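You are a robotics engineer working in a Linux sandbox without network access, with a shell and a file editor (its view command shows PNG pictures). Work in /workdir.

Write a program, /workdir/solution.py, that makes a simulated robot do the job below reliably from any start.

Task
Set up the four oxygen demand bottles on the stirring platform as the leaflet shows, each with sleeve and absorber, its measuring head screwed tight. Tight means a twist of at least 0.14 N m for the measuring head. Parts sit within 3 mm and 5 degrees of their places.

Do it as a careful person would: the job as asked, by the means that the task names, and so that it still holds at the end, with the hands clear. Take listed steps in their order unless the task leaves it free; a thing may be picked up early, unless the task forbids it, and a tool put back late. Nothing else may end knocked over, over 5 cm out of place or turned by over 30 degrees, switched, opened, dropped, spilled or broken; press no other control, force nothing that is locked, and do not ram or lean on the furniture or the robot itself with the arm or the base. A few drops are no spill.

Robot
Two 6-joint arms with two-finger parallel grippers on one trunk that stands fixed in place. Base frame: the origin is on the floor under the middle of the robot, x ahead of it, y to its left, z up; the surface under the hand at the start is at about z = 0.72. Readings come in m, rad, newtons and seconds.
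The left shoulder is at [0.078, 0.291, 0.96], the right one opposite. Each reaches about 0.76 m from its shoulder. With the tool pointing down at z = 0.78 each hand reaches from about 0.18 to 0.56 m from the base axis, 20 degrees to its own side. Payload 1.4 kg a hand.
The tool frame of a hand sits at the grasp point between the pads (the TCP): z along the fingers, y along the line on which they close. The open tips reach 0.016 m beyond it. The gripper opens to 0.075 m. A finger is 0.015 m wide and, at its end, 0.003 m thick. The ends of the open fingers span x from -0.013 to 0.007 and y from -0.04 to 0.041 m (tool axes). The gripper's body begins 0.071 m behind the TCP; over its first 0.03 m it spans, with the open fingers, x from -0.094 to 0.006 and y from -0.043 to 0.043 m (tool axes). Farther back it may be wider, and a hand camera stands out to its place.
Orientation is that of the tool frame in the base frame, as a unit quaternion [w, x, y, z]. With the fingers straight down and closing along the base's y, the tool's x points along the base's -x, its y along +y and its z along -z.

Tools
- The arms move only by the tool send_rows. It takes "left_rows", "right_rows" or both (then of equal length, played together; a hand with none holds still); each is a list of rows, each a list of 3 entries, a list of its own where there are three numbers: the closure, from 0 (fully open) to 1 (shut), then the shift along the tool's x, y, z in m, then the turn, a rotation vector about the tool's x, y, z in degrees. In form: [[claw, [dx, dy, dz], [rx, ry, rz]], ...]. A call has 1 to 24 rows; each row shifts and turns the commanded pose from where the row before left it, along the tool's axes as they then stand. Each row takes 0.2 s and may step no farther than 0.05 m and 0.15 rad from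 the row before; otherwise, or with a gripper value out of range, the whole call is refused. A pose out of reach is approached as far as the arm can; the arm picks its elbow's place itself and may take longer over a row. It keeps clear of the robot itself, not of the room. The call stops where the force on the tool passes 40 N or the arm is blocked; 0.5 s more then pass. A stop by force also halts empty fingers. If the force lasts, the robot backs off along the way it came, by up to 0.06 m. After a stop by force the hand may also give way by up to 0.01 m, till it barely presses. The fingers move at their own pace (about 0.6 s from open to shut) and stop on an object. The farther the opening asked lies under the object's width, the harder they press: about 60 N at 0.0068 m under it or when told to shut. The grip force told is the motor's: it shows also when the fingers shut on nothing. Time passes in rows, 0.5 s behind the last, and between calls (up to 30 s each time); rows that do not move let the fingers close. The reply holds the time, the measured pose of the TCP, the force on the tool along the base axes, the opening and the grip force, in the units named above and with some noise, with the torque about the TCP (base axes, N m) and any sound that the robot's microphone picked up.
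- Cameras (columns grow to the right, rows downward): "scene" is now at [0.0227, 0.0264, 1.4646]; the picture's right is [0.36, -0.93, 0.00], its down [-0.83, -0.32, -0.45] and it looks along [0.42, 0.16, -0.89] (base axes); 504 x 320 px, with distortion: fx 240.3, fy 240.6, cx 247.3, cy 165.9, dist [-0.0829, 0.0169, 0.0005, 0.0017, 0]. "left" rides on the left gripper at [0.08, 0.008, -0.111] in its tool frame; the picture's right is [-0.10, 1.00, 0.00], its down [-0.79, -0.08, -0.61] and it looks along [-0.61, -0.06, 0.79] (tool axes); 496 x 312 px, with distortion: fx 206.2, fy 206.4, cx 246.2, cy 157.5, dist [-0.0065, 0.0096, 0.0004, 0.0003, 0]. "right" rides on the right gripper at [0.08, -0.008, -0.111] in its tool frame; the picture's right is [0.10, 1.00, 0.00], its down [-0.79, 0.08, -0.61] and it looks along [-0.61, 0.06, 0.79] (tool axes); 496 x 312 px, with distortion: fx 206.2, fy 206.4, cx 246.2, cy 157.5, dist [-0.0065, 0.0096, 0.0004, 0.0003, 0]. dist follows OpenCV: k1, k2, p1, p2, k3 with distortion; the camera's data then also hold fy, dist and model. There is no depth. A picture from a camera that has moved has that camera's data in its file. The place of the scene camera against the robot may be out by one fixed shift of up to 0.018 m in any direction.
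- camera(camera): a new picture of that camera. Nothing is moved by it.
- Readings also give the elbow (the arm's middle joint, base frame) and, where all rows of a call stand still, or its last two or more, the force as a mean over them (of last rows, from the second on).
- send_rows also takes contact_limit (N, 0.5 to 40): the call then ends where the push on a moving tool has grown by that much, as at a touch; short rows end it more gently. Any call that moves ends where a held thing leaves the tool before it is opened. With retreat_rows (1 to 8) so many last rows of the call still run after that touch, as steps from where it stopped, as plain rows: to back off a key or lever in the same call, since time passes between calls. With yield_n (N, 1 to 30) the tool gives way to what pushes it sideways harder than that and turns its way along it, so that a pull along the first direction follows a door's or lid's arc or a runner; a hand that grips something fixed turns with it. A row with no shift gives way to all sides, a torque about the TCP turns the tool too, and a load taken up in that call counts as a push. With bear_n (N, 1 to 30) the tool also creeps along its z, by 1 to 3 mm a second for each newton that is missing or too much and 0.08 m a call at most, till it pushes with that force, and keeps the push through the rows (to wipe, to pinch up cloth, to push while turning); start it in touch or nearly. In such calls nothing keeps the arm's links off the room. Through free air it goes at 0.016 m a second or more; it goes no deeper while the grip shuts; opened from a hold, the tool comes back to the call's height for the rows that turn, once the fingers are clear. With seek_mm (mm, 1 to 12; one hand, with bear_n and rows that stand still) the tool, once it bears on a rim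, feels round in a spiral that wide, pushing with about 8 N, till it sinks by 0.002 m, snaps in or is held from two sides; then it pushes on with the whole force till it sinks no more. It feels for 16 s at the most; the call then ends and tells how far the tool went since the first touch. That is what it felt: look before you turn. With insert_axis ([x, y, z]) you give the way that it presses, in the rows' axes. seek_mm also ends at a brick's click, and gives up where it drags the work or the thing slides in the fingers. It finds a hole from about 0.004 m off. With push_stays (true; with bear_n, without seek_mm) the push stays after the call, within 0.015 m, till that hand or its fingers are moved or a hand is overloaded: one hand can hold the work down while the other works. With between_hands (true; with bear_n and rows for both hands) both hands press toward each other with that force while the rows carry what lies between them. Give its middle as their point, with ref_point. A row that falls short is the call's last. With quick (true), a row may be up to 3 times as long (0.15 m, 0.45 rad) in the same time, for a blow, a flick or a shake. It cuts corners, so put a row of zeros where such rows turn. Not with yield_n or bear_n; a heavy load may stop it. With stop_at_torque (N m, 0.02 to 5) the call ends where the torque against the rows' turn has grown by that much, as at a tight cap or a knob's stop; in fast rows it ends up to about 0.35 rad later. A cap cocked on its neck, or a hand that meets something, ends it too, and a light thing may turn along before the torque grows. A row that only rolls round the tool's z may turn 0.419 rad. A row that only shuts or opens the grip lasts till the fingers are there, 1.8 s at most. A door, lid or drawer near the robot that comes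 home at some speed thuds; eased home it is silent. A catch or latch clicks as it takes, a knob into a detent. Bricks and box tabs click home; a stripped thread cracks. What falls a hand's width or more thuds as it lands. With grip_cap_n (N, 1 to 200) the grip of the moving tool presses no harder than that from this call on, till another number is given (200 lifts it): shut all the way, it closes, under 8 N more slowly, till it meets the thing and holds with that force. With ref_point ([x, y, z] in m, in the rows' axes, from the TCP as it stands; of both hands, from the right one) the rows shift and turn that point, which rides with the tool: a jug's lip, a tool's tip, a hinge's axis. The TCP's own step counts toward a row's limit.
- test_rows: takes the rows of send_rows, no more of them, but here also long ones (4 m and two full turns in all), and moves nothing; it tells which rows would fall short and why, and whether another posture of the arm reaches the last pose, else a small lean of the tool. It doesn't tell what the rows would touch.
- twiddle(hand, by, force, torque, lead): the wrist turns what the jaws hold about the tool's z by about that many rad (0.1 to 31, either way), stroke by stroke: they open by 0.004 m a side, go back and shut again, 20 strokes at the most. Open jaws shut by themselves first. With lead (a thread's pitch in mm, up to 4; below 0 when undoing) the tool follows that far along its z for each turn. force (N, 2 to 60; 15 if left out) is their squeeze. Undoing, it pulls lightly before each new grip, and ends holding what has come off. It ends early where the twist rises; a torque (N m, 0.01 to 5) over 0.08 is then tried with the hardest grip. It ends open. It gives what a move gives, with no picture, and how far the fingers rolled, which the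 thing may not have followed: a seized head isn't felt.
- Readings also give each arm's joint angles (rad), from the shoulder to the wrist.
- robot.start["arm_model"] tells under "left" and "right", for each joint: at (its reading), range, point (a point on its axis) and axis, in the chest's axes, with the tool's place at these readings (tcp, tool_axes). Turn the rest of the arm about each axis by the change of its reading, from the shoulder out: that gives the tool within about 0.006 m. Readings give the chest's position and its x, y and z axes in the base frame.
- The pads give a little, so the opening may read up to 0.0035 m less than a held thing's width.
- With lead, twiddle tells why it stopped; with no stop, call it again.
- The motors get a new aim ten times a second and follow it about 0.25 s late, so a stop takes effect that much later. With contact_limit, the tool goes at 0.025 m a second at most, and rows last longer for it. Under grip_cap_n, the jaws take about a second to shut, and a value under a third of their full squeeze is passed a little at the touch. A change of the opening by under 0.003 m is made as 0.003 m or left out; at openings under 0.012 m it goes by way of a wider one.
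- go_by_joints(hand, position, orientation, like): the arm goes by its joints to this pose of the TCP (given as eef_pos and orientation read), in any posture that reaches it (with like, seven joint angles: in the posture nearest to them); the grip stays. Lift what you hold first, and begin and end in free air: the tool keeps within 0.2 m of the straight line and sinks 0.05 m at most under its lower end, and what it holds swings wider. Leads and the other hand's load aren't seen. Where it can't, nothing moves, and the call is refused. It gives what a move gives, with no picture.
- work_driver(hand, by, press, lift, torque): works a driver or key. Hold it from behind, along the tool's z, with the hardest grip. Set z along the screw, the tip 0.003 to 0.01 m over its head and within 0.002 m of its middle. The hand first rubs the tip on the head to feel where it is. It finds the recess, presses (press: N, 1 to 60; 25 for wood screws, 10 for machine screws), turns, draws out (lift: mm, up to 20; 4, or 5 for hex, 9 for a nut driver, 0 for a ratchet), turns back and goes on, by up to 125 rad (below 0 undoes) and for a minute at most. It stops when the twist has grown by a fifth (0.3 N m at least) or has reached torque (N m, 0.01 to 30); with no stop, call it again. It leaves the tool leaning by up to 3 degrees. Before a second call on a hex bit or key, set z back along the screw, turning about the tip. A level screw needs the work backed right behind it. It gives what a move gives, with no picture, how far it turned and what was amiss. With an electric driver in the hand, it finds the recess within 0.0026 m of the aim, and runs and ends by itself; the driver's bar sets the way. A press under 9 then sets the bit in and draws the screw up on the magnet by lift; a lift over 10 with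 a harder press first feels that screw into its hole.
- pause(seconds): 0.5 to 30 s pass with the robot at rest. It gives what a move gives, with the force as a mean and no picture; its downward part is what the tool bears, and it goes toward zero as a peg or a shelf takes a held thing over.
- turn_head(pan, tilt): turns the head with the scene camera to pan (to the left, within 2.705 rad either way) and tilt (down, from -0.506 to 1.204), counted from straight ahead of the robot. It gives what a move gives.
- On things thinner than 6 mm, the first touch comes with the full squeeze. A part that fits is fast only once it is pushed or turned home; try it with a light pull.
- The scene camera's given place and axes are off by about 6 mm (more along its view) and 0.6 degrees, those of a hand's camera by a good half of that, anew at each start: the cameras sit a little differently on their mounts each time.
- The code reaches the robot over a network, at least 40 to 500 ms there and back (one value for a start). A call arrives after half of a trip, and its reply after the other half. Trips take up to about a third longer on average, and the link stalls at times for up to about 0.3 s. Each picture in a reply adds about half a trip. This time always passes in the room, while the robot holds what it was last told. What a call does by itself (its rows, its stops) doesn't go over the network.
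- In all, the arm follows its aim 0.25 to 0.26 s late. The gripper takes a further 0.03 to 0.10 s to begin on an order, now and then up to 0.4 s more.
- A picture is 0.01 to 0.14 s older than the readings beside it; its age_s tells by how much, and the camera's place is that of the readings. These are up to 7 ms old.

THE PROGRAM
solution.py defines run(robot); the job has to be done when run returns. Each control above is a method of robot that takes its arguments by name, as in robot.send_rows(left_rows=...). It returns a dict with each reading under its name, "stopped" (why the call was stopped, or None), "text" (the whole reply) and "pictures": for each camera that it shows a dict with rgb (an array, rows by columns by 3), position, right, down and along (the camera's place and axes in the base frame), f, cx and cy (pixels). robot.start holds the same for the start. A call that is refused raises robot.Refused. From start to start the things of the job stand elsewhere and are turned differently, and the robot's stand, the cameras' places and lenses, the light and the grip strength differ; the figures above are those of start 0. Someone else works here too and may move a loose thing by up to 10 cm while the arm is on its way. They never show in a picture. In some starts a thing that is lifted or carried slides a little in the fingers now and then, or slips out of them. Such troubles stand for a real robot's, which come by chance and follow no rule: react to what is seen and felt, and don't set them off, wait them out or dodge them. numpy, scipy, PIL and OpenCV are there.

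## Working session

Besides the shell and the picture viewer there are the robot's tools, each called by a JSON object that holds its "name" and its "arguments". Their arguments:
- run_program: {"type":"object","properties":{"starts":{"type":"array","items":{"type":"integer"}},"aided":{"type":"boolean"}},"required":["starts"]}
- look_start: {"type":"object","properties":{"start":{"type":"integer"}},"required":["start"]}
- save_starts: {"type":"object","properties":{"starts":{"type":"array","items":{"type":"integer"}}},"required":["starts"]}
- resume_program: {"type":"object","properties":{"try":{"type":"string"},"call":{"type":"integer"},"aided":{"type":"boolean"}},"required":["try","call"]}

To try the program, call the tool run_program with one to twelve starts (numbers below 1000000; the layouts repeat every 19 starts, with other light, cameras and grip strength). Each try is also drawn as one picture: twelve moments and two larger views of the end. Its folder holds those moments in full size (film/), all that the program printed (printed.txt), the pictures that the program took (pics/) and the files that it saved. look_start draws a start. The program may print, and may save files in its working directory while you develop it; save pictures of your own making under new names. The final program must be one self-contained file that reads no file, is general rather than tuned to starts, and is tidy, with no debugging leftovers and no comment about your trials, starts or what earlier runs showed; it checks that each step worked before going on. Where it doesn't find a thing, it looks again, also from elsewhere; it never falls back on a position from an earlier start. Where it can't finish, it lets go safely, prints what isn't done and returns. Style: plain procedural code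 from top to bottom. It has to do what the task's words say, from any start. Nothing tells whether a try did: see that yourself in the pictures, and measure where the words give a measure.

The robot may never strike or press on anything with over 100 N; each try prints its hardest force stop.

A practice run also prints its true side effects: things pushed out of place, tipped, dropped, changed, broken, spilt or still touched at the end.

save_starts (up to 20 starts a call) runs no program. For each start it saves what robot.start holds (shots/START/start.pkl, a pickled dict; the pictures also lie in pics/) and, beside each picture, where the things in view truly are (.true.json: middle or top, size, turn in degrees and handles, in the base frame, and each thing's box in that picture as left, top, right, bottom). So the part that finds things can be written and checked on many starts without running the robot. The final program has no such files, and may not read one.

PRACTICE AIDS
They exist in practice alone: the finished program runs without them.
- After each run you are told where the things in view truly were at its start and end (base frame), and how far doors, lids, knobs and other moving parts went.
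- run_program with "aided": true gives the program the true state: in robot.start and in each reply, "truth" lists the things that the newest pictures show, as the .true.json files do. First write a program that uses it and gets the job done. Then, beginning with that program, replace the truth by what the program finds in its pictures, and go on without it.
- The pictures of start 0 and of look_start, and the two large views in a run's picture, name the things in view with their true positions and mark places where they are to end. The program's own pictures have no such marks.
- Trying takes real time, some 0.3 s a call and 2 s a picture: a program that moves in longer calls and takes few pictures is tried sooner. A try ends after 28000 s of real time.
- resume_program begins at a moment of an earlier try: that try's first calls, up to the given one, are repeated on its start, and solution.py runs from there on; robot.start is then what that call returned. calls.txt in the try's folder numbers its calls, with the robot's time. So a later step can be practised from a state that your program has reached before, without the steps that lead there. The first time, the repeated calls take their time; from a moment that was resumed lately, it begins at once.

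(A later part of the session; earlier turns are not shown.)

```bash
cd /workdir; wc src/*.py; cat src/a_head.py src/b_belief.py
```

```text
  204  1523  9942 src/a_head.py
  120   580  4838 src/b_belief.py
  521  3625 26644 src/c_vision.py
  172   960  7903 src/d_motion.py
  213  1373 11408 src/e_plan.py
   94   407  3610 src/f_survey.py
  313  1497 12580 src/g_handle.py
   25    98   986 src/h_run.py
 1662 10063 77911 total
"""Set up four oxygen demand bottles on the stirring platform.

The parts are found in the pictures by colour and outline. One Kalman filter holds their places
together with the errors of the arms and cameras, and every picture refines it. Following the
leaflet, the bottles go into the rings, the sleeves into the necks and the absorbers into the
sleeves; then each head is run down its thread and tightened while the other hand holds the bottle.
"""
import itertools

import cv2
import numpy as np
from scipy.linalg import block_diag
from scipy.spatial.transform import Rotation

UP = np.array([0.0, 0.0, 1.0])
TABLE = 0.72
SIDE = {'left': 1.0, 'right': -1.0}
OTHER = {'left': 'right', 'right': 'left'}

# Every part is round. Profiles are (radius, height) in mm, from the foot up the outside.
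PROFILE = {kind: np.array(points) / 1000 for kind, points in {
    'ring': [[29, 0], [35.1, 0], [35.1, 14], [30.7, 14], [29, 0]],
    'head': [[0, 0], [22.4, 0], [23.65, 1], [23.65, 17], [25.85, 17.1], [25.9, 49.8], [23, 54],
             [0, 54]],
    'sleeve': [[0, 0], [6.9, 0], [9.7, 4.5], [9.7, 34.1], [15.1, 34.1], [15.1, 37], [10.9, 37],
               [10.9, 46], [7.8, 46], [6.5, 45], [6.5, 4], [0, 4]],
    'bottle': [[0, 0], [24.6, 0], [26.8, 1.9], [26.8, 82.4], [24.2, 91], [19.3, 99], [14.7, 104.5],
               [14.9, 112.5], [15.5, 113], [15.5, 122], [14.7, 125], [11.5, 125], [11.5, 100],
               [0, 100]],
    'absorber': [[0, 0], [5.93, 0], [5.93, 49.5], [5.5, 50], [0, 50]],
}.items()}
CREASES = {'ring': [1, 2, 3], 'head': [4], 'sleeve': [8], 'bottle': [11], 'absorber': []}
RADIUS = {kind: profile[:, 0].max() for kind, profile in PROFILE.items()}
HEIGHT = {kind: profile[:, 1].max() for kind, profile in PROFILE.items()}
LEVEL = {'ring': TABLE + 0.028, 'head': TABLE, 'sleeve': TABLE, 'bottle': TABLE,
         'absorber': TABLE + 0.007}

# How a part is held: the closure beforehand, the squeeze, the opening that it then reads, its
# weight, and how far above the grip the hand is clear of it.
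GRIP = {kind: dict(zip(('claw', 'squeeze', 'width', 'weight', 'hover'), values)) for kind, values in {
    'bottle': (0.0, 40, 0.055, 2.5, 0.08), 'sleeve': (0.3, 5, 0.0164, 0.0, 0.035),
    'absorber': (0.5, 10, 0.011, 0.0, 0.035), 'head': (0.0, 40, 0.051, 0.6, 0.05)}.items()}

# What a part goes onto; the height of its foot over that thing's foot when it is clear of it, at
# its rim, to be let go and at rest; and how far from the middle it may be lowered.
FIT = {kind: dict(zip(('on', 'clear', 'rim', 'let go', 'rest', 'aside'), values)) for kind, values in {
    'bottle': ('ring', 0.014, 0.014, -0.002, 0.0, 0.0013),
    'sleeve': ('bottle', 0.125, 0.125, 0.09, 0.091, 0.0012),
    'absorber': ('sleeve', 0.046, 0.046, 0.011, 0.004, 0.0007),
    'head': ('bottle', 0.145, 0.128, 0.116, 0.119, 0.001)}.items()}
SCREWED_HEIGHT, THREAD_TURN, THREAD_LEAD = 0.111, 4 * np.pi, 0.004 / (2 * np.pi)

# The arms, in joint angles from the shoulder to the wrist.
LOWEST = np.array([-1.7, -1.4, 0.48, -1.47, 0.25, -1.95])
HIGHEST = np.array([2.0, 1.9, 2.85, 1.47, 2.9, 1.95])
STIFFNESS = np.array([80.0, 80.0, 80.0, 10.0, 10.0, 10.0])
FRICTION = np.radians([0.2, 0.55, 0.27, 0.2, 0.2, 0.2])
PLAY = np.radians([0.17, 0.08, 0.08, 0.12, 0.12, 0.12])
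FULL_OPENING = 0.075

# A finger's outline as its camera sees it: x, distance outward from the pad, z (tool axes).
FINGER = np.array([[6.7, 18.4, -39.3], [6.7, 11.4, -22.3], [6.7, 7, -11.4], [6.7, 2.46, 14.9],
                   [6.7, 0, 15.6], [-4.1, 0, 16.7], [-17.9, 0, 1.7], [-44.5, 0, -40.3]]) / 1000

# Balls that cover the hand: x, y, z, radius. Those of a finger count y from its pad.
FINGER_BALLS = np.array([
    [1, 1.5, 13, 3], [3, 3, 2, 4], [-9, 3, 2, 4], [2, 5, -11, 6], [-17, 5, -11, 6], [0, 8, -24, 8],
    [-24, 7, -24, 8], [-4, 11, -39, 11], [-20, 11, -39, 11], [-34, 11, -39, 11], [-6, 12, -56, 13],
    [-28, 12, -56, 13], [-50, 12, -58, 13], [-76, 12, -62, 12]]) / 1000
PALM_BALLS = np.array(
    [[x, y, -76, 13] for x in (-5, -31, -57, -83) for y in (-32, 0, 32)]
    + [[-44, 0, z, 31] for z in (-105, -135, -166, -190)]
    + [[-82, 0, -92, 18], [-90, 0, -166, 36], [-108, 0, -166, 34], [83, 0, -117, 17]]
    + [[x, 0, -120, 8] for x in (5, 25, 45, 62)]) / 1000

# Obstacles are upright rounded boxes: x, y, heading, half length, half width, rounding, top.
CHEST = [0.0, 0.0, 0.0, 0.155, 0.43, 0.0, 0.86]
BODY = [CHEST, [0.0, 0.0, 0.0, 0.0, 0.0, 0.05, 1.5],
        [0.06, 0.3, 0.0, 0.0, 0.0, 0.055, 1.0], [0.06, -0.3, 0.0, 0.0, 0.0, 0.055, 1.0]]

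job = {}
belief = {}
arms = {}
things = []


# ---------------------------------------------------------------- geometry

def rotation(vector):
    return cv2.Rodrigues(np.array(vector, float))[0]


def unit(vectors):
    return vectors / (np.linalg.norm(vectors, axis=-1, keepdims=True) + 1e-12)


def ramp(value, zero, one):
    return np.clip((value - zero) / (one - zero), 0, 1).astype(np.float32)


def heading(angle):
    return np.stack([np.cos(angle), np.sin(angle), np.zeros_like(angle)], -1)


def bearing(start, end):
    return np.arctan2(end[..., 1] - start[..., 1], end[..., 0] - start[..., 0])


def distance(a, b):
    return np.hypot(a[..., 0] - b[..., 0], a[..., 1] - b[..., 1])


def shoulder(hand):
    return np.array([0.06, 0.3 * SIDE[hand], 0.96])


def tool(azimuth, tilt):
    """Tool axes with a level closing line; the fingers lean from straight down toward azimuth."""
    azimuth, tilt = np.broadcast_arrays(azimuth, tilt)
    out, cos, sin = heading(azimuth), np.cos(tilt)[..., None], np.sin(tilt)[..., None]
    return np.stack([-out * cos - UP * sin, np.cross(UP, out), out * sin - UP * cos], -1)


def azimuth_and_tilt(axes):
    azimuth = np.arctan2(-axes[0, 1], axes[1, 1])
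    return azimuth, np.arctan2(axes[:, 2] @ heading(azimuth), -axes[2, 2])


def forward(hand, q):
    """The TCP, the tool axes and the Jacobian at these joint angles."""
    side = SIDE[hand]
    steps = [(0, 0, 0), (0.02, 0, 0), (0, 0, 0.264), (0.245, 0, 0.06), (0.074, 0, 0), (0, 0, 0)]
    hinges = np.array([(0, 0, -side), (0, 1, 0), (0, 1, 0), (0, 1, 0), (0, 0, side), (-side, 0, 0)])
    point, axes, pivots, spins = shoulder(hand), np.eye(3), [], []
    for step, hinge, angle in zip(steps, hinges, q - np.radians([0, 0, 90, 0, 90, 0])):
        point = point + axes @ step
        pivots.append(point)
        spins.append(axes @ hinge)
        axes = axes @ rotation(hinge * angle)
    axes = axes @ rotation([0, np.pi / 2, 0])
    point = point + axes @ [0.044, 0, 0.1663]
    return point, axes, np.hstack([np.cross(spins, point - np.array(pivots)), spins]).T


def inverse(hand, point, axes):
    """Joint angles with the elbow up, for one pose or arrays of poses; a far pose is drawn in."""
    wrist = point - 0.1663 * axes[..., 2] - 0.044 * axes[..., 0] - shoulder(hand)
    swing = np.arctan2(wrist[..., 1], wrist[..., 0])
    out, across = heading(swing), heading(swing + np.pi / 2)
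    x, z = [((axes[..., k] * out).sum(-1), (axes[..., k] * across).sum(-1), axes[..., 2, k])
            for k in (0, 2)]
    pitch = np.arctan2(z[0], z[2]) % (2 * np.pi) - np.pi / 2
    yaw, cos, sin = np.arcsin(np.clip(z[1], -1, 1)), np.cos(pitch), np.sin(pitch)
    roll = np.arctan2(np.cos(yaw) * x[1] + np.sin(yaw) * (sin * x[2] - cos * x[0]),
                      -sin * x[0] - cos * x[2])
    reach = np.hypot(wrist[..., 0], wrist[..., 1]) - 0.02 - 0.074 * cos
    rise = wrist[..., 2] + 0.074 * sin
    upper, fore, crank = 0.264, np.hypot(0.245, 0.06), np.arctan2(0.06, 0.245)
    bend = np.arccos(np.clip((reach ** 2 + rise ** 2 - upper ** 2 - fore ** 2) / (2 * upper * fore),
                             -1, np.cos(LOWEST[2] - crank)))
    lift = np.arctan2(reach, rise) - np.arctan2(fore * np.sin(bend), upper + fore * np.cos(bend))
    elbow = bend + crank
    return np.stack([-SIDE[hand] * swing, lift, elbow, pitch - lift - elbow + np.pi / 2,
                     np.pi / 2 + SIDE[hand] * yaw, -SIDE[hand] * roll], -1)


def joint_margin(q):
    return np.minimum(q - LOWEST, HIGHEST - q).min(-1)


def arm_balls(hand, point, axes, opening):
    """Centres and radii of the balls of the fingers, then of the palm, then of the forearm."""
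    finger = FINGER_BALLS + [0, opening / 2, 0, 0]
    local = np.vstack([finger, finger * [1, -1, 1, 1], PALM_BALLS])
    q = inverse(hand, point, axes)
    out, lift, fore = heading(-SIDE[hand] * q[..., 0]), q[..., 1:2], q[..., 1:2] + q[..., 2:3]
    elbow = shoulder(hand) + out * (0.02 + 0.264 * np.sin(lift)) + UP * 0.264 * np.cos(lift)
    root = elbow + 0.06 * (UP * np.sin(fore) - out * np.cos(fore))
    along = out * np.sin(fore) + UP * np.cos(fore)
    forearm = np.stack([elbow] + [root + along * d for d in (0.06, 0.12, 0.18, 0.245)], -2)
    centres = point[..., None, :] + local[:, :3] @ np.swapaxes(axes, -1, -2)
    return np.concatenate([centres, forearm], -2), np.r_[local[:, 3], .06, .045, .04, .04, .045]


def box_gap(centres, radii, boxes):
    """The least distance of each set of balls from the boxes."""
    x, y, angle, length, width, rounding, top = np.reshape(boxes, (-1, 7)).T
    dx, dy = centres[..., 0:1] - x, centres[..., 1:2] - y
    along = np.abs(dx * np.cos(angle) + dy * np.sin(angle)) - length
    across = np.abs(dy * np.cos(angle) - dx * np.sin(angle)) - width
    aside = np.hypot(np.maximum(along, 0), np.maximum(across, 0)) - rounding
    above = centres[..., 2:3] - top
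    gap = np.hypot(np.maximum(aside, 0), np.maximum(above, 0))
    gap += np.minimum(np.maximum(aside, above), 0)
    return (gap.min(-1, initial=1.0) - radii).min(-1)


def ball_gap(centres, radii, other_centres, other_radii):
    """The least distance of each set of balls from one other set."""
    squares = ((centres ** 2).sum(-1)[..., None] + (other_centres ** 2).sum(-1)
               - 2 * centres @ other_centres.T)
    return (np.sqrt(np.maximum(squares, 0)) - radii[:, None] - other_radii).min((-1, -2))


# ---------------------------------------------------------------- what the robot believes

def new_unknowns(mean, sigma):
    """Add numbers to the filter and return where they sit in it."""
    at = len(belief['mean']) + np.arange(len(mean))
    belief['mean'] = np.r_[belief['mean'], mean]
    belief['cov'] = block_diag(belief['cov'], np.diag(np.square(sigma)))
    return at


def loosen(at, sigma):
    belief['cov'][at, at] += np.square(sigma)


def restate(at, mean, sigma, slopes=None):
    """Replace some numbers; they follow the other unknowns by their slopes, give or take sigma."""
    slopes = np.zeros((len(at), len(belief['mean']))) if slopes is None else slopes
    link = slopes @ belief['cov']
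    belief['mean'][at] = mean
    belief['cov'][at, :], belief['cov'][:, at] = link, link.T
    belief['cov'][np.ix_(at, at)] = link @ slopes.T + np.diag(np.square(sigma))


def begin_belief():
    """An arm's errors are 6 joint offsets, 6 that change as it moves, and shifts of tool and base."""
    belief.update(mean=np.zeros(0), cov=np.zeros((0, 0)))
    belief['scene'] = new_unknowns(np.zeros(6), [0.008] * 3 + [0.01] * 3)
    for hand in SIDE:
        sigma = np.r_[np.radians([0.5, 0.5, 0.5, 3, 3, 3]), PLAY, [0.003] * 3, 0.005, 0.005, 0.003]
        arms[hand] = {'at': new_unknowns(np.zeros(18), sigma), 'claw': 0.0, 'load': 0.0,
                      'borne': 0.0, 'bias': np.zeros(6), 'parked': False}


def take_readings(reply):
    """Store the arms' readings; the farther an arm has moved, the less is known of its play."""
    for hand, arm in arms.items():
        q = np.delete(reply[hand + '_joint angles'], 2)
        point, _, jacobian = forward(hand, q)
        lever = jacobian[:3]
        q += lever.T @ np.linalg.solve(lever @ lever.T + 0.01 * np.eye(3),
                                       reply[hand + '_eef_pos'] - point)
        moved = np.maximum(np.abs(q - arm.get('q', q)) - 0.001, 0)
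        kept = np.exp(-moved.sum() - moved / [0.01, 0.3, 0.3, 0.3, 0.3, 0.3])
        at = arm['at'][6:12]
        belief['mean'][at] *= kept
        belief['cov'][at, :] *= kept[:, None]
        belief['cov'][:, at] *= kept
        loosen(at, PLAY * np.sqrt(1 - kept ** 2))
        arm.update(q=q, opening=reply[hand + '_opening'], squeeze=reply[hand + '_grasp_force'],
                   twist=reply[hand + '_wrist_torque'][2])


def sag(hand, q, weight):
    """By how much the joints' aim must lead for the hand to carry this weight."""
    return forward(hand, q)[2][2] * weight / STIFFNESS if weight else np.zeros(6)


def joint_errors(hand):
    """True joint angles less those read, with the bending under the load."""
    arm = arms[hand]
    errors = belief['mean'][arm['at']]
    return errors[:6] + errors[6:12] - 0.18 * sag(hand, arm['q'], arm['borne'])


def true_pose(hand, q):
    """The true TCP, tool axes and Jacobian at these readings."""
    point, axes, jacobian = forward(hand, q + joint_errors(hand))
    errors = belief['mean'][arms[hand]['at']]
    return point + axes @ errors[12:15] + errors[15:], axes, jacobian


def hand_frame(hand):
    """The true TCP and tool axes, and how they shift and turn with each unknown of the filter."""
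    point, axes, jacobian = true_pose(hand, arms[hand]['q'])
    slopes = np.zeros((6, len(belief['mean'])))
    slopes[:, arms[hand]['at']] = np.hstack([jacobian, jacobian, np.eye(6, 3) @ axes, np.eye(6, 3)])
    return point, axes, slopes


def joints_for(hand, point, axes):
    """The readings at which the hand truly has this pose."""
    errors = belief['mean'][arms[hand]['at']]
    return inverse(hand, point - axes @ errors[12:15] - errors[15:], axes) - joint_errors(hand)


def carried(slopes, lever):
    """The slopes of a frame, taken at a point that rides with it."""
    return np.vstack([slopes[:3] + np.cross(slopes[3:].T, lever).T, slopes[3:]])


def thing_frame(thing):
    """A thing's foot, its axes and their slopes; a held thing's numbers count from the hand."""
    x = belief['mean'][thing['at']]
    if thing['hand']:
        point, axes, slopes = hand_frame(thing['hand'])
        axes = axes @ arms[thing['hand']]['grip']
    else:
        point, axes, slopes = np.zeros(3), np.eye(3), np.zeros((6, len(belief['mean'])))
    slopes = carried(slopes, axes @ x[:3])
    slopes[:3, thing['at'][:3]] = axes
    slopes[3:, thing['at'][3:]] = axes[:, :2]
    return point + axes @ x[:3], axes @ rotation([x[3], x[4], 0]), slopes


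def foot(thing):
    return thing_frame(thing)[0] if thing['hand'] else belief['mean'][thing['at'][:3]]


def every(kind):
    return [thing for thing in things if thing['kind'] == kind]


def loose(kind):
    return [thing for thing in every(kind) if not thing['on'] and not thing['hand']]


def held(hand):
    return next((thing for thing in things if thing['hand'] == hand), None)
```

```bash
cd /workdir; cat src/c_vision.py
```

```text
# ---------------------------------------------------------------- pictures

def picture_axes(picture):
    left, _, right = np.linalg.svd(np.array([picture['right'], picture['down'], picture['along']]).T)
    return left @ right


def camera_frame(view):
    """The true place and axes of the camera that has just taken this view, and their slopes."""
    if view['camera'] in SIDE:
        point, axes, slopes = hand_frame(view['camera'])
        place, turn = arms[view['camera']]['mount']
        return point + axes @ place, axes @ turn, carried(slopes, axes @ place)
    errors = belief['mean'][belief['scene']]
    return (view['position'] + errors[:3], rotation(errors[3:]) @ picture_axes(view),
            np.eye(len(belief['mean']))[belief['scene']])


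def project(view, points):
    """Pixels of points that are given in the camera's own axes."""
    depth = np.maximum(points[..., 2], 1e-3)
    x, y = points[..., 0] / depth, points[..., 1] / depth
    k1, k2, p1, p2, k3 = view['dist']
    r2 = np.minimum(x * x + y * y, 3.0)
    gain = 1 + r2 * (k1 + r2 * (k2 + r2 * k3))
    u = view['f'] * (x * gain + 2 * p1 * x * y + p2 * (r2 + 2 * x * x)) + view['cx']
    v = view['fy'] * (y * gain + p1 * (r2 + 2 * y * y) + 2 * p2 * x * y) + view['cy']
    return np.clip(np.stack([u, v], -1), -3000, 3000)


def pixels(view, points):
    return project(view, (points - view['eye']) @ view['axes'])


def sample(image, uv):
    """The image between its pixels; zero outside it."""
    flat = uv.reshape(-1, 2).astype(np.float32)
    padded = np.pad(flat, ((0, 256 - len(flat) % 256), (0, 0))).reshape(-1, 256, 2)
    values = cv2.remap(image, padded, None, cv2.INTER_LINEAR)
    return values.reshape(padded.size // 2, -1)[:len(flat)].reshape(uv.shape[:-1] + image.shape[2:])


def blank_out(mask, uv):
    cv2.fillConvexPoly(mask, cv2.convexHull(np.round(uv).reshape(-1, 2).astype(np.int32)), 0)


def free_of_fingers(view):
    """A mask of the pixels in which a camera isn't looking at its own hand."""
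    mask = np.ones(view['rgb'].shape[:2], np.float32)
    if view['camera'] in SIDE:
        place, axes = arms[view['camera']]['mount']
        pad = np.array([0, arms[view['camera']]['opening'] / 2, 0])
        finger = np.vstack([[[-0.06, 0.025, -0.085], [0.0067, 0.025, -0.075],
                             [0.0067, 0.025, -0.052]], FINGER, [[-0.07, 0, -0.075]]]) + pad
        rail = np.array([[0.007, 0.058, -0.062], [0.007, -0.058, -0.062], [0, -0.058, -0.13],
                         [0, 0.058, -0.13]])
        for shape in (finger, finger * [1, -1, 1], rail):
            uv = project(view, (shape - place) @ axes)
            cv2.fillPoly(mask, [np.round(uv).astype(np.int32)], 0)
    mask[:3] = mask[-3:] = mask[:, :3] = mask[:, -3:] = 0
    return cv2.erode(mask, np.ones((5, 5)))


def colour_maps(view):
    """For each kind, how much each pixel looks like it, counted from the grey of the bench."""
    logs = np.log(cv2.GaussianBlur(view['rgb'], (0, 0), 0.7) + 4)
    light, red = logs.mean(2), logs[..., 0] - logs[..., 1]
    grey = (view['free'] > 0) & (light >= np.percentile(light[view['free'] > 0], 35))
    red -= np.median(red[grey])
    small = np.uint8(np.clip(light[::4, ::4] * 45, 0, 255))
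    around = cv2.resize(cv2.medianBlur(small, 21), light.shape[::-1]) / np.float32(45)
    thin = light - cv2.morphologyEx(light, cv2.MORPH_OPEN, np.ones((15, 15)))
    teal = ramp(red, -0.1, -0.3)
    dark = ramp(light - np.median(light[grey]), -0.15, -0.5)
    return {'ring': (ramp(thin, 0.1, 0.35) - teal + 1) / 2,
            'card': ramp(light - np.median(light[grey]), 0.0, 0.2),
            'head': ramp(light - around, 0.03, 0.25) * (1 - teal),
            'sleeve': ramp(red, 0.4, 0.75), 'bottle': ramp(red, 0.05, 0.22) * dark,
            'absorber': ramp(light - around, 0.0, 0.2) * ramp(thin, 0.05, 0.25) * (1 - teal)}


def new_view(camera, picture):
    view = dict(picture, camera=camera, rgb=picture['rgb'].astype(np.float32), fits={})
    view['free'] = free_of_fingers(view)
    view['maps'] = colour_maps(view)
    view['eye'], view['axes'], _ = camera_frame(view)
    return view


def find_edges(view, uv, normals, reach):
    """Offset and strength of the colour edge that lies nearest to each pixel along its normal."""
    steps = np.arange(-reach - 1.5, reach + 1.6, 0.5)
    line = uv[:, None] + steps[:, None] * normals[:, None]
    tangents = normals[:, None, ::-1] * [0.8, -0.8]
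    colours = sum(sample(view['rgb'], line + k * tangents) for k in (-1, 0, 1)) / 3
    change = colours[:, 2:] - colours[:, :-2]
    change = np.linalg.norm(change[:, :-2] + 2 * change[:, 1:-1] + change[:, 2:], axis=-1) / 4
    before, peak, after, steps = change[:, :-2], change[:, 1:-1], change[:, 2:], steps[3:-3]
    merit = ((peak >= before) & (peak > after)) * np.sqrt(peak) * np.exp(-(steps / reach) ** 2 / 2)
    best = np.arange(len(uv)), merit.argmax(1)
    bow = np.minimum(before - 2 * peak + after, -1e-6)[best]
    offsets = steps[best[1]] + np.clip(0.25 * (before - after)[best] / bow, -0.5, 0.5)
    return offsets, peak[best] * (merit[best] > 0)


def fit_edges(view, uv, normals, slopes, prior, x):
    """Refine the numbers x, which move the pixels uv by their slopes, till these lie on edges."""
    across = np.einsum('ni,nik->nk', normals, slopes)
    for reach in (3.0, 2.0, 1.5):
        offsets, strength = find_edges(view, uv + slopes @ x, normals, reach)
        found = offsets + across @ x
        for _ in range(3):
            support = ramp(strength, 2, 12) / (1 + ((found - across @ x) / (0.4 * reach)) ** 2)
            weights = support / 0.5 ** 2 * min(1, 40 / len(uv))
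            information, pull = across.T @ (across * weights[:, None]), across.T @ (weights * found)
            x = np.linalg.solve(information + np.linalg.inv(prior), pull)
    return x, information, pull, support.mean()


def locate_mount(hand, views):
    """Find from the outline of the open fingers where the hand's camera truly sits."""
    place, axes = arms[hand]['mount']
    spots = np.r_[np.linspace(0.1, 2.95, 36), 3.5, np.linspace(4.3, 6.6, 24)]
    edge = np.stack([np.interp(spots, range(len(FINGER)), c) for c in FINGER.T], 1)
    edge[:, 1] += arms[hand]['opening'] / 2
    run_on = edge + 1e-4 * unit(np.diff(FINGER, axis=0))[spots.astype(int)]
    edge, run_on = [np.vstack([points, points * [1, -1, 1]]) - place for points in (edge, run_on)]
    normals = unit(project(views[0], run_on @ axes) - project(views[0], edge @ axes))[:, ::-1]
    normals *= np.repeat([[-1, 1], [1, -1]], len(spots), 0)
    shifts = np.array(list(itertools.product(np.arange(-0.012, 0.0121, 0.0015), repeat=3)))
    tried = project(views[0], (edge - shifts[:, None]) @ axes)
    contrast = 0
    for view in views:
        light = cv2.GaussianBlur(np.log(view['rgb'].mean(2) + 20), (0, 0), 1)
        step = sample(light, tried + 2 * normals) - sample(light, tried - 2 * normals)
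        contrast += np.clip(step, -0.5, 0.5).mean(1)
    shift = shifts[contrast.argmax()]
    uv = project(views[0], (edge - shift) @ axes)
    slopes = np.stack([project(views[0], (edge - shift - d) @ axes) - uv
                       for d in 1e-5 * np.eye(3)], -1) / 1e-5
    fits = [fit_edges(view, uv, normals, slopes, 0.002 ** 2 * np.eye(3), np.zeros(3))
            for view in views]
    shift = shift + np.linalg.solve(sum(fit[1] for fit in fits), sum(fit[2] for fit in fits))
    arms[hand]['mount'] = place + shift, axes


# ---------------------------------------------------------------- outlines

def behind(profile, points, eye):
    """Which points a round body hides from the eye; all are given in the body's own axes."""
    start, run = profile[:-1], np.diff(profile, axis=0)
    nr, nz = run[:, 1], -run[:, 0]
    plane = nr * start[:, 0] + nz * start[:, 1]
    rays = eye - points
    e, f = plane - nz * points[:, 2:], -nz * rays[:, 2:]
    a = nr ** 2 * (rays[:, :2] ** 2).sum(1, keepdims=True) - f * f
    b = nr ** 2 * (rays[:, :2] * points[:, :2]).sum(1, keepdims=True) - e * f
    c = nr ** 2 * (points[:, :2] ** 2).sum(1, keepdims=True) - e * e
    root = np.sqrt(np.maximum(b * b - a * c, 0)) * (nr != 0)
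    t = (np.stack([root, -root]) - b) / np.where(a == 0, 1e-30, a)
    r = np.hypot(points[:, :1] + t * rays[:, :1], points[:, 1:2] + t * rays[:, 1:2])
    z = points[:, 2:] + t * rays[:, 2:]
    share = ((r - start[:, 0]) * run[:, 0] + (z - start[:, 1]) * run[:, 1]) / (run ** 2).sum(1)
    met = np.abs(nr * r + nz * z - plane) < 1e-5 * np.hypot(nr, nz)
    return (met & (t > 1e-4) & (t < 1) & (share >= 0) & (share <= 1)).any((0, 2))


def contour(kind, eye, spacing):
    """Points, tangents and surface normals along the edges that a round body shows to the eye."""
    profile = PROFILE[kind]
    run = np.diff(profile, axis=0)
    facing = unit(run[:, ::-1] * [1, -1])
    away, toward = np.hypot(eye[0], eye[1]), np.arctan2(eye[1], eye[0])
    rows = []
    for i, (r, z) in enumerate(profile[:-1]):
        cos = (r - facing[i, 1] * (eye[2] - z) / max(facing[i, 0], 1e-6)) / away
        if facing[i, 0] > 0.05 and abs(cos) < 1:
            count = max(1, round(np.hypot(*run[i]) * away / np.hypot(away, eye[2] - z) / spacing))
            rows += [[*(profile[i] + run[i] * (k + 0.5) / count), sign * np.arccos(cos), *facing[i], 0]
                     for k in range(count) for sign in (-1, 1)]
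        if i and r:
            angles = np.linspace(0, 2 * np.pi, max(12, int(2 * np.pi * r / spacing)), endpoint=False)
            below, above = [(away * np.cos(angles) - r) * n[0] + (eye[2] - z) * n[1] > 0
                            for n in facing[i - 1:i + 1]]
            convex = run[i - 1] @ facing[i] > 0
            shown = (below != above) & convex | below & above & (i in CREASES[kind])
            normal = unit(facing[i - 1] + facing[i])
            rows += [[r, z, angle, *normal, 1] for angle in angles[shown]]
    r, z, angle, nr, nz, is_rim = np.array(rows).T[..., None]
    out = heading(toward + angle[:, 0])
    points, normals = out * r + UP * z, out * nr + UP * nz
    tangents = np.where(is_rim, np.cross(UP, out), UP * nr - out * nz)
    seen = ~behind(profile, points + 1e-4 * normals, eye)
    return points[seen], tangents[seen], normals[seen]


def body_frame(thing):
    """Foot and axes of a thing as it looks; a held sleeve is squeezed flat."""
    place, axes, _ = thing_frame(thing)
    if thing['hand'] and thing['kind'] == 'sleeve':
        axes = axes * [1, 0.7, 1]
    return place, axes


def hidden_by_robot(view, points):
    """Which points lie behind the robot's chest or behind an arm other than the camera's own."""
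    eye = view['eye']
    rays = points - eye
    share = (CHEST[6] - eye[2]) / np.minimum(rays[..., 2], -1e-6)
    level = eye + rays * share[..., None]
    hidden = (share > 0) & (share < 1) & (np.abs(level[..., :2]) < CHEST[3:5]).all(-1)
    for centres, radii in view['balls']:
        along = unit(rays) @ (centres - eye).T
        aside = ((centres - eye) ** 2).sum(1) - along ** 2
        nearer = (along > 0) & (along < np.linalg.norm(rays, axis=-1, keepdims=True) + radii)
        hidden |= (nearer & (aside < (radii + 0.002) ** 2)).any(-1)
    return hidden


def outline(view, thing, spacing=2.5):
    """The part of a thing's outline that should show in the view: points, pixels, their normals."""
    place, axes = body_frame(thing)
    kind, eye = thing['kind'], view['eye']
    middle = (place + UP * HEIGHT[kind] / 2 - eye) @ view['axes']
    if middle[2] < 0.04 or np.abs(middle[:2]).max() > 1.5 * middle[2]:
        return None
    points, tangents, normals = [part @ axes.T for part in contour(
        kind, np.linalg.solve(axes, eye - place), spacing * middle[2] / view['f'])]
    points = points + place
    uv = pixels(view, points)
    across = unit(pixels(view, points + 1e-4 * tangents) - uv)[:, ::-1] * [1, -1]
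    across *= np.sign(((pixels(view, points + 1e-4 * normals) - uv) * across).sum(1))[:, None]
    seen = (sample(view['free'], uv) > 0.99) & ~hidden_by_robot(view, points)
    if kind == 'absorber' and not thing['hand']:
        seen &= points[:, 2] > TABLE + 0.028
    for other, (origin, frame) in view['bodies']:
        aside = np.cross(unit(place - eye), origin - eye)
        if other is not thing and np.linalg.norm(aside) < 0.16:
            local = (np.vstack([points, eye]) - origin) @ np.linalg.inv(frame).T
            seen &= ~behind(PROFILE[other['kind']] * [1.02, 1], local[:-1], local[-1])
    if seen.sum() < 8:
        return None
    return points[seen], uv[seen], across[seen], seen.mean()


def align(view):
    """While a camera's pose is still vague, first bring all outlines onto their colours at once."""
    eye, axes, slopes = camera_frame(view)
    spread = slopes @ belief['cov'] @ slopes.T + np.diag([0.002 ** 2] * 3 + [0] * 3)
    if np.trace(spread[3:, 3:]) < 0.02 ** 2:
        return
    shapes = [(thing['kind'], outline(view, thing, 6)) for thing in things]
    best = np.zeros((40, 6))
    for blur, scatter, count in ((3, 1.1, 80), (2.5, 0.25, 25), (2, 0.12, 20), (1.5, 0.06, 20)):
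        tried = np.repeat(best, count, 0)
        tried += scatter * job['random'].multivariate_normal(np.zeros(6), spread, len(tried))
        turned = Rotation.from_rotvec(tried[:, 3:]).as_matrix() @ axes
        merit = -0.05 * (tried @ np.linalg.inv(spread) * tried).sum(1)
        for kind, shape in shapes:
            if shape:
                colour = cv2.GaussianBlur(view['maps'][kind], (0, 0), blur)
                uv = project(view, (shape[0] - eye - tried[:, None, :3]) @ turned)
                step = shape[2] * blur * (0.8 if kind in ('ring', 'absorber') else 1.5)
                contrast = sample(colour, uv - step) - sample(colour, uv + step)
                merit += (contrast * sample(view['free'], uv + step)).sum(1) / np.sqrt(len(step))
        best = tried[np.argsort(-merit)[:40]]
    belief['mean'] += belief['cov'] @ slopes.T @ np.linalg.solve(spread, best[0])


def border_merit(view, kind, uv, normals):
    """How well each of several outlines lies on edges and on the border of its kind's colour."""
    inner, outer = uv - 1.2 * normals, uv + 1.2 * normals
    edge = np.linalg.norm(sample(view['rgb'], inner) - sample(view['rgb'], outer), axis=-1)
    colour = sample(view['maps'][kind], inner) - sample(view['maps'][kind], outer)
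    return ((edge / (edge + 30) + 0.6 * colour) * sample(view['free'], outer)).mean(-1)


def best_shift(view, kind, uv, normals, spread):
    """The shift in the picture, within the spread, at which an outline fits best."""
    reach = int(min(3 * np.sqrt(spread.diagonal().max()) + 1, 24))
    shifts = np.array(list(itertools.product(range(-reach, reach + 1), repeat=2)), float)
    some = slice(None, None, len(uv) // 50 + 1)
    merit = border_merit(view, kind, uv[some] + shifts[:, None], normals[some])
    return shifts[np.argmax(merit - 0.015 * (shifts @ np.linalg.inv(spread) * shifts).sum(1))]


def measure(view, thing):
    """Fit a thing's outline in the view and update the filter; return how well the outline fits."""
    view['eye'], view['axes'], camera_slopes = camera_frame(view)
    shape = outline(view, thing)
    if not shape:
        return None
    points, uv, normals, share = shape
    place, _, slopes = thing_frame(thing)
    slopes = slopes - carried(camera_slopes, place - view['eye'])
    spread = slopes @ belief['cov'] @ slopes.T
    moves = [np.broadcast_to(axis, points.shape) for axis in np.eye(3)]
    moves += [np.cross(axis, points - place) for axis in np.eye(3)]
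    flow = np.stack([pixels(view, points + 1e-5 * move) - uv for move in moves], -1) / 1e-5

    # Besides the pose, the whole outline may be shifted or swollen by a fraction of a pixel.
    flaws = np.dstack([np.broadcast_to(np.eye(2), (len(uv), 2, 2)), normals])
    scale = view['f'] / np.linalg.norm(place - view['eye'])
    flaw_cov = np.diag([0.25, 0.25, 0.3 + scale * 0.0002]) ** 2
    slack = [0.003, 0.003, 0.003, 0.05, 0.05] if thing['hand'] else [0.003, 0.003, 0.0005, 0, 0]
    wide = spread + np.diag(np.r_[slack, 0] ** 2 + 1e-10)
    centre = flow.mean(0)
    wide_pixels = centre @ wide @ centre.T + np.eye(2)
    shift = best_shift(view, thing['kind'], uv, normals, wide_pixels)
    start = np.r_[wide @ centre.T @ np.linalg.solve(wide_pixels, shift), 0, 0, 0]
    x, information, pull, support = fit_edges(view, uv, normals, np.dstack([flow, flaws]),
                                              block_diag(wide, flaw_cov), start)
    mix = information[:6, 6:] @ np.linalg.inv(information[6:, 6:] + np.linalg.inv(flaw_cov))
    information, pull = information[:6, :6] - mix @ information[6:, :6], pull[:6] - mix @ pull[6:]

    fitted = uv + flow @ x[:6]
    colour = view['maps'][thing['kind']]
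    contrast = np.mean(sample(colour, fitted - 1.5 * normals) - sample(colour, fitted + 1.5 * normals))
    gain = np.linalg.inv(np.eye(6) + information @ spread)
    surprise = pull @ x[:6] - pull @ spread @ gain @ pull
    fit = {'support': support, 'contrast': contrast, 'share': share, 'surprise': surprise,
           'count': len(uv), 'uv': fitted, 'shift': shift}
    fit['seen'] = support > 0.45 and contrast > 0.08 or support > 0.6 and scale > 700
    if fit['seen'] and surprise > 16:
        fit['seen'] = support > 0.6 and share > 0.5
        if fit['seen']:
            loosen(thing['at'], slack)
            gain = np.linalg.inv(np.eye(6) + information @ slopes @ belief['cov'] @ slopes.T)
    if fit['seen']:
        link = belief['cov'] @ slopes.T
        belief['mean'] += link @ gain @ pull
        belief['cov'] -= link @ gain @ information @ link.T
        belief['cov'] = (belief['cov'] + belief['cov'].T) / 2
    return fit


def digest(view):
    """Update the filter with all that a fresh view shows: first what stands, then what is held."""
    before = belief['mean'].copy(), belief['cov'].copy()
    view['balls'] = [arm_balls(hand, *hand_frame(hand)[:2], arms[hand]['opening'])
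                     for hand in SIDE if hand != view['camera']]
    view['bodies'] = [(thing, body_frame(thing)) for thing in things]
    align(view)
    for thing in sorted(things, key=lambda t: (bool(t['hand']), list(PROFILE).index(t['kind']))):
        view['fits'][id(thing)] = measure(view, thing)
    seen = [fit['seen'] for fit in view['fits'].values() if fit]
    view['trusted'] = sum(seen) >= 0.4 * len(seen)
    if not view['trusted']:
        belief['mean'], belief['cov'] = before
    for thing in things if view['trusted'] else []:
        fit = view['fits'][id(thing)]
        if fit and fit['seen']:
            thing['missed'] = 0
        elif fit and fit['share'] > 0.6 and fit['count'] > 20:
            thing['missed'] += 1
    view['eye'], view['axes'], _ = camera_frame(view)
    return view


def photograph(camera):
    return new_view(camera, job['robot'].camera(camera=camera)['pictures'][camera])


def look(camera):
    return digest(photograph(camera))


def shows(view, thing):
    fit = view['fits'].get(id(thing))
    return bool(view['trusted'] and fit and fit['seen'])


def shown(marks, cameras):
    """Look with each of the cameras; whether any of these things shows in any picture."""
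    views = [look(camera) for camera in cameras]
    return any(shows(view, thing) for view in views for thing in marks)


# ---------------------------------------------------------------- finding things

def stencil(kind):
    """Spots (toward the eye, sideways, up) that show a standing thing, and spots just beside it."""
    radius, height = RADIUS[kind], HEIGHT[kind]
    circle = heading(np.arange(12) * np.pi / 6)
    if kind == 'ring':
        return circle * 0.033 + UP * height, np.vstack([circle * 0.014, circle[3::6] * 0.044])
    if kind == 'absorber':
        return circle[::3] * 0.002 + UP * 0.048, circle[2:11] * [0.018, 0.012, 0] + UP * 0.048
    levels = np.linspace(0.55 if kind == 'head' else 0.15, 0.9, 4) * height
    widths = {'bottle': [0.017, 0.017, 0.017, 0.007], 'sleeve': [0.005, 0.005, 0.007, 0.008],
              'head': [0.018] * 4}[kind]
    inside = [[w * (k == 0), k * w, z] for z, w in zip(levels, widths) for k in (-1, 0, 1)]
    outside = [[0, k * (radius + 0.007), z] for z in levels for k in (-1, 1)]
    outside += [[sign * (radius + 0.01), k * radius / 2, z] for k in (-1, 1)
                for sign, z in ((1, 0), (-1, height))]
    return np.array(inside), np.array(outside)


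def unexplained(view):
    """A mask of the pixels that show neither the robot's own hand nor a thing already known."""
    mask = view['free'].copy()
    circle = heading(np.arange(12) * np.pi / 6)
    for thing in things:
        place, profile = foot(thing), PROFILE[thing['kind']]
        if (place - view['eye']) @ view['axes'][:, 2] > 0.05:
            rims = circle[:, None] * (profile[:, :1] + 0.002) + UP * profile[:, 1:]
            blank_out(mask, pixels(view, place + rims))
    return mask


def likeness(views, kind, places):
    """How much the views together look as if a thing of this kind stood at each place."""
    sums = np.zeros((2, 2, len(places)))
    for view in views:
        toward = heading(bearing(places, view['eye']))[:, None]
        mask = unexplained(view) * 1.0
        usable = ~hidden_by_robot(view, places + UP * HEIGHT[kind] / 2)
        for spots, total in zip(stencil(kind), sums):
            uv = pixels(view, places[:, None] + toward * spots[:, :1]
                        + np.cross(UP, toward) * spots[:, 1:2] + UP * spots[:, 2:])
            weights = sample(mask, uv) * usable[:, None]
            total += [(weights * sample(view['maps'][kind], uv)).mean(1), weights.mean(1)]
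    inside = sums[0, 0] / (sums[0, 1] + 0.15)
    outside = (sums[1, 0] + 0.1) / (sums[1, 1] + 0.15)
    return inside - outside


def add_thing(kind, place):
    """Enter a new thing; its place is as far out as the scene camera's pose is."""
    at = new_unknowns(np.zeros(5), np.zeros(5))
    eye, _, slopes = camera_frame(job['overview'])
    ray = place - eye
    slopes = (np.eye(5, 3) - np.outer(np.r_[ray, 0, 0], UP) / ray[2]) @ carried(slopes, ray)[:3]
    restate(at, np.r_[place, 0, 0], [0.005, 0.005, 0.0002, 0.001, 0.001], slopes)
    things.append({'kind': kind, 'at': at, 'hand': None, 'on': None, 'missed': 0,
                   'failures': 0})


def detect(views, kind, least):
    """Add the best candidates for the things of this kind that are still missing."""
    step = 0.0025 if kind == 'absorber' else 0.005
    x, y = np.meshgrid(np.arange(0.08, 0.86, step), np.arange(-0.6, 0.85, step))
    places = np.stack([x.ravel(), y.ravel(), np.full(x.size, LEVEL[kind])], 1)
    places = places[np.minimum(*[distance(places, shoulder(hand)) for hand in SIDE]) < 0.79]
    hint = sum(sample(cv2.dilate(view['maps'][kind] * view['free'], np.ones((21, 21))),
                      pixels(view, places + UP * HEIGHT[kind] * 0.8)) for view in views)
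    places = places[hint > 0.6]
    while len(every(kind)) < 4:
        places = places[box_gap(places[:, None], 0.8 * RADIUS[kind], obstacles((), False)) > 0]
        if not len(places):
            return
        merit = likeness(views, kind, places)
        places, merit = places[merit > least / 2], merit[merit > least / 2]
        if kind == 'absorber':
            rivals = np.vstack([places] + [foot(thing) for thing in loose(kind)])
            in_row = np.abs(distance(places[:, None], rivals) - 0.042) < 0.003
            merit = (2 * merit + (in_row * np.r_[merit, [0.8] * len(loose(kind))]).max(1, initial=0)) / 3
        if merit.max(initial=0) < least:
            return
        add_thing(kind, places[merit.argmax()])
        near = distance(places, foot(things[-1])) < 2.2 * RADIUS[kind]
        moves = places[near] - foot(things[-1])
        shapes = [(view, outline(view, things[-1])) for view in views]
        borders = [border_merit(view, kind, pixels(view, shape[0] + moves[:, None]), shape[2])
                   for view, shape in shapes if shape]
        merit = merit[near] + 2 * sum(borders) / max(len(borders), 1)
        belief['mean'][things[-1]['at'][:3]] += moves[merit.argmax()]


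def platform():
    """The middle of the row of rings and its heading, which points to the robot's left."""
    places = np.array([foot(ring) for ring in every('ring')])
    along = np.linalg.svd(places - places.mean(0))[2][0]
    return places.mean(0), np.arctan2(along[1], along[0]) % np.pi


def find_leaflet(view):
    """The upright leaflet behind the platform, as boxes that the hands must keep out of."""
    middle, angle = platform()
    grid = np.meshgrid(np.arange(0.06, 0.45, 0.008), np.arange(-0.3, 0.3, 0.012),
                       np.arange(-0.45, 0.46, 0.075))
    back, side, turn = [values.ravel() for values in grid]
    places = (middle * [1, 1, 0] + UP * TABLE + np.outer(back, heading(angle - np.pi / 2))
              + np.outer(side, heading(angle)))
    along, away = heading(angle + turn)[:, None], heading(angle + turn - np.pi / 2)[:, None]
    paper = cv2.morphologyEx(view['maps']['card'], cv2.MORPH_CLOSE, np.ones((5, 5)))
    row, rise = np.linspace(-0.195, 0.195, 9), (0.012, 0.04, 0.08)
    on = [(s, 0.012) for s in row] + [(s, z) for s in row[::8] for z in rise]
    off = [(s, -0.012) for s in row] + [(s * 1.15, z) for s in row[::8] for z in rise]
    merit = 0
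    for sign, spots in ((1, on), (-1, off)):
        s, z = np.array(spots).T[..., None]
        points = places[:, None] + along * s + (UP + 0.3 * away) * z
        merit += sign * sample(paper, pixels(view, points)).mean(1)
    best = merit.argmax()
    if merit[best] < 0.3:
        return []
    return [[*(places[best] + away[best, 0] * (0.1 + lean))[:2], angle + turn[best], 0.21, 0.1, 0.0,
             TABLE + top] for lean, top in ((0.0, 0.1), (0.025, 0.19), (0.05, 0.28))]


def posts(kind, place):
    if kind == 'bottle':
        steps = [(0.028, 0.09), (0.022, 0.1), (0.016, 0.125)]
    else:
        steps = [(RADIUS[kind], HEIGHT[kind])]
    return [[place[0], place[1], 0, 0, 0, radius, place[2] + top] for radius, top in steps]


def obstacles(clear_at=(), with_robot=True):
    """Boxes for the leaflet, the platform, the robot's body and what stands, but for some places."""
    boxes = job['leaflet'] + (BODY if with_robot else [])
    if len(every('ring')) == 4:
        middle, angle = platform()
        boxes = boxes + [[middle[0], middle[1], angle, 0.185, 0.055, 0.0, LEVEL['ring']]]
    for thing in things:
        if not thing['hand'] and all(distance(foot(thing), place) > 0.02 for place in clear_at):
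            boxes = boxes + posts(thing['kind'], foot(thing))
    return boxes
```

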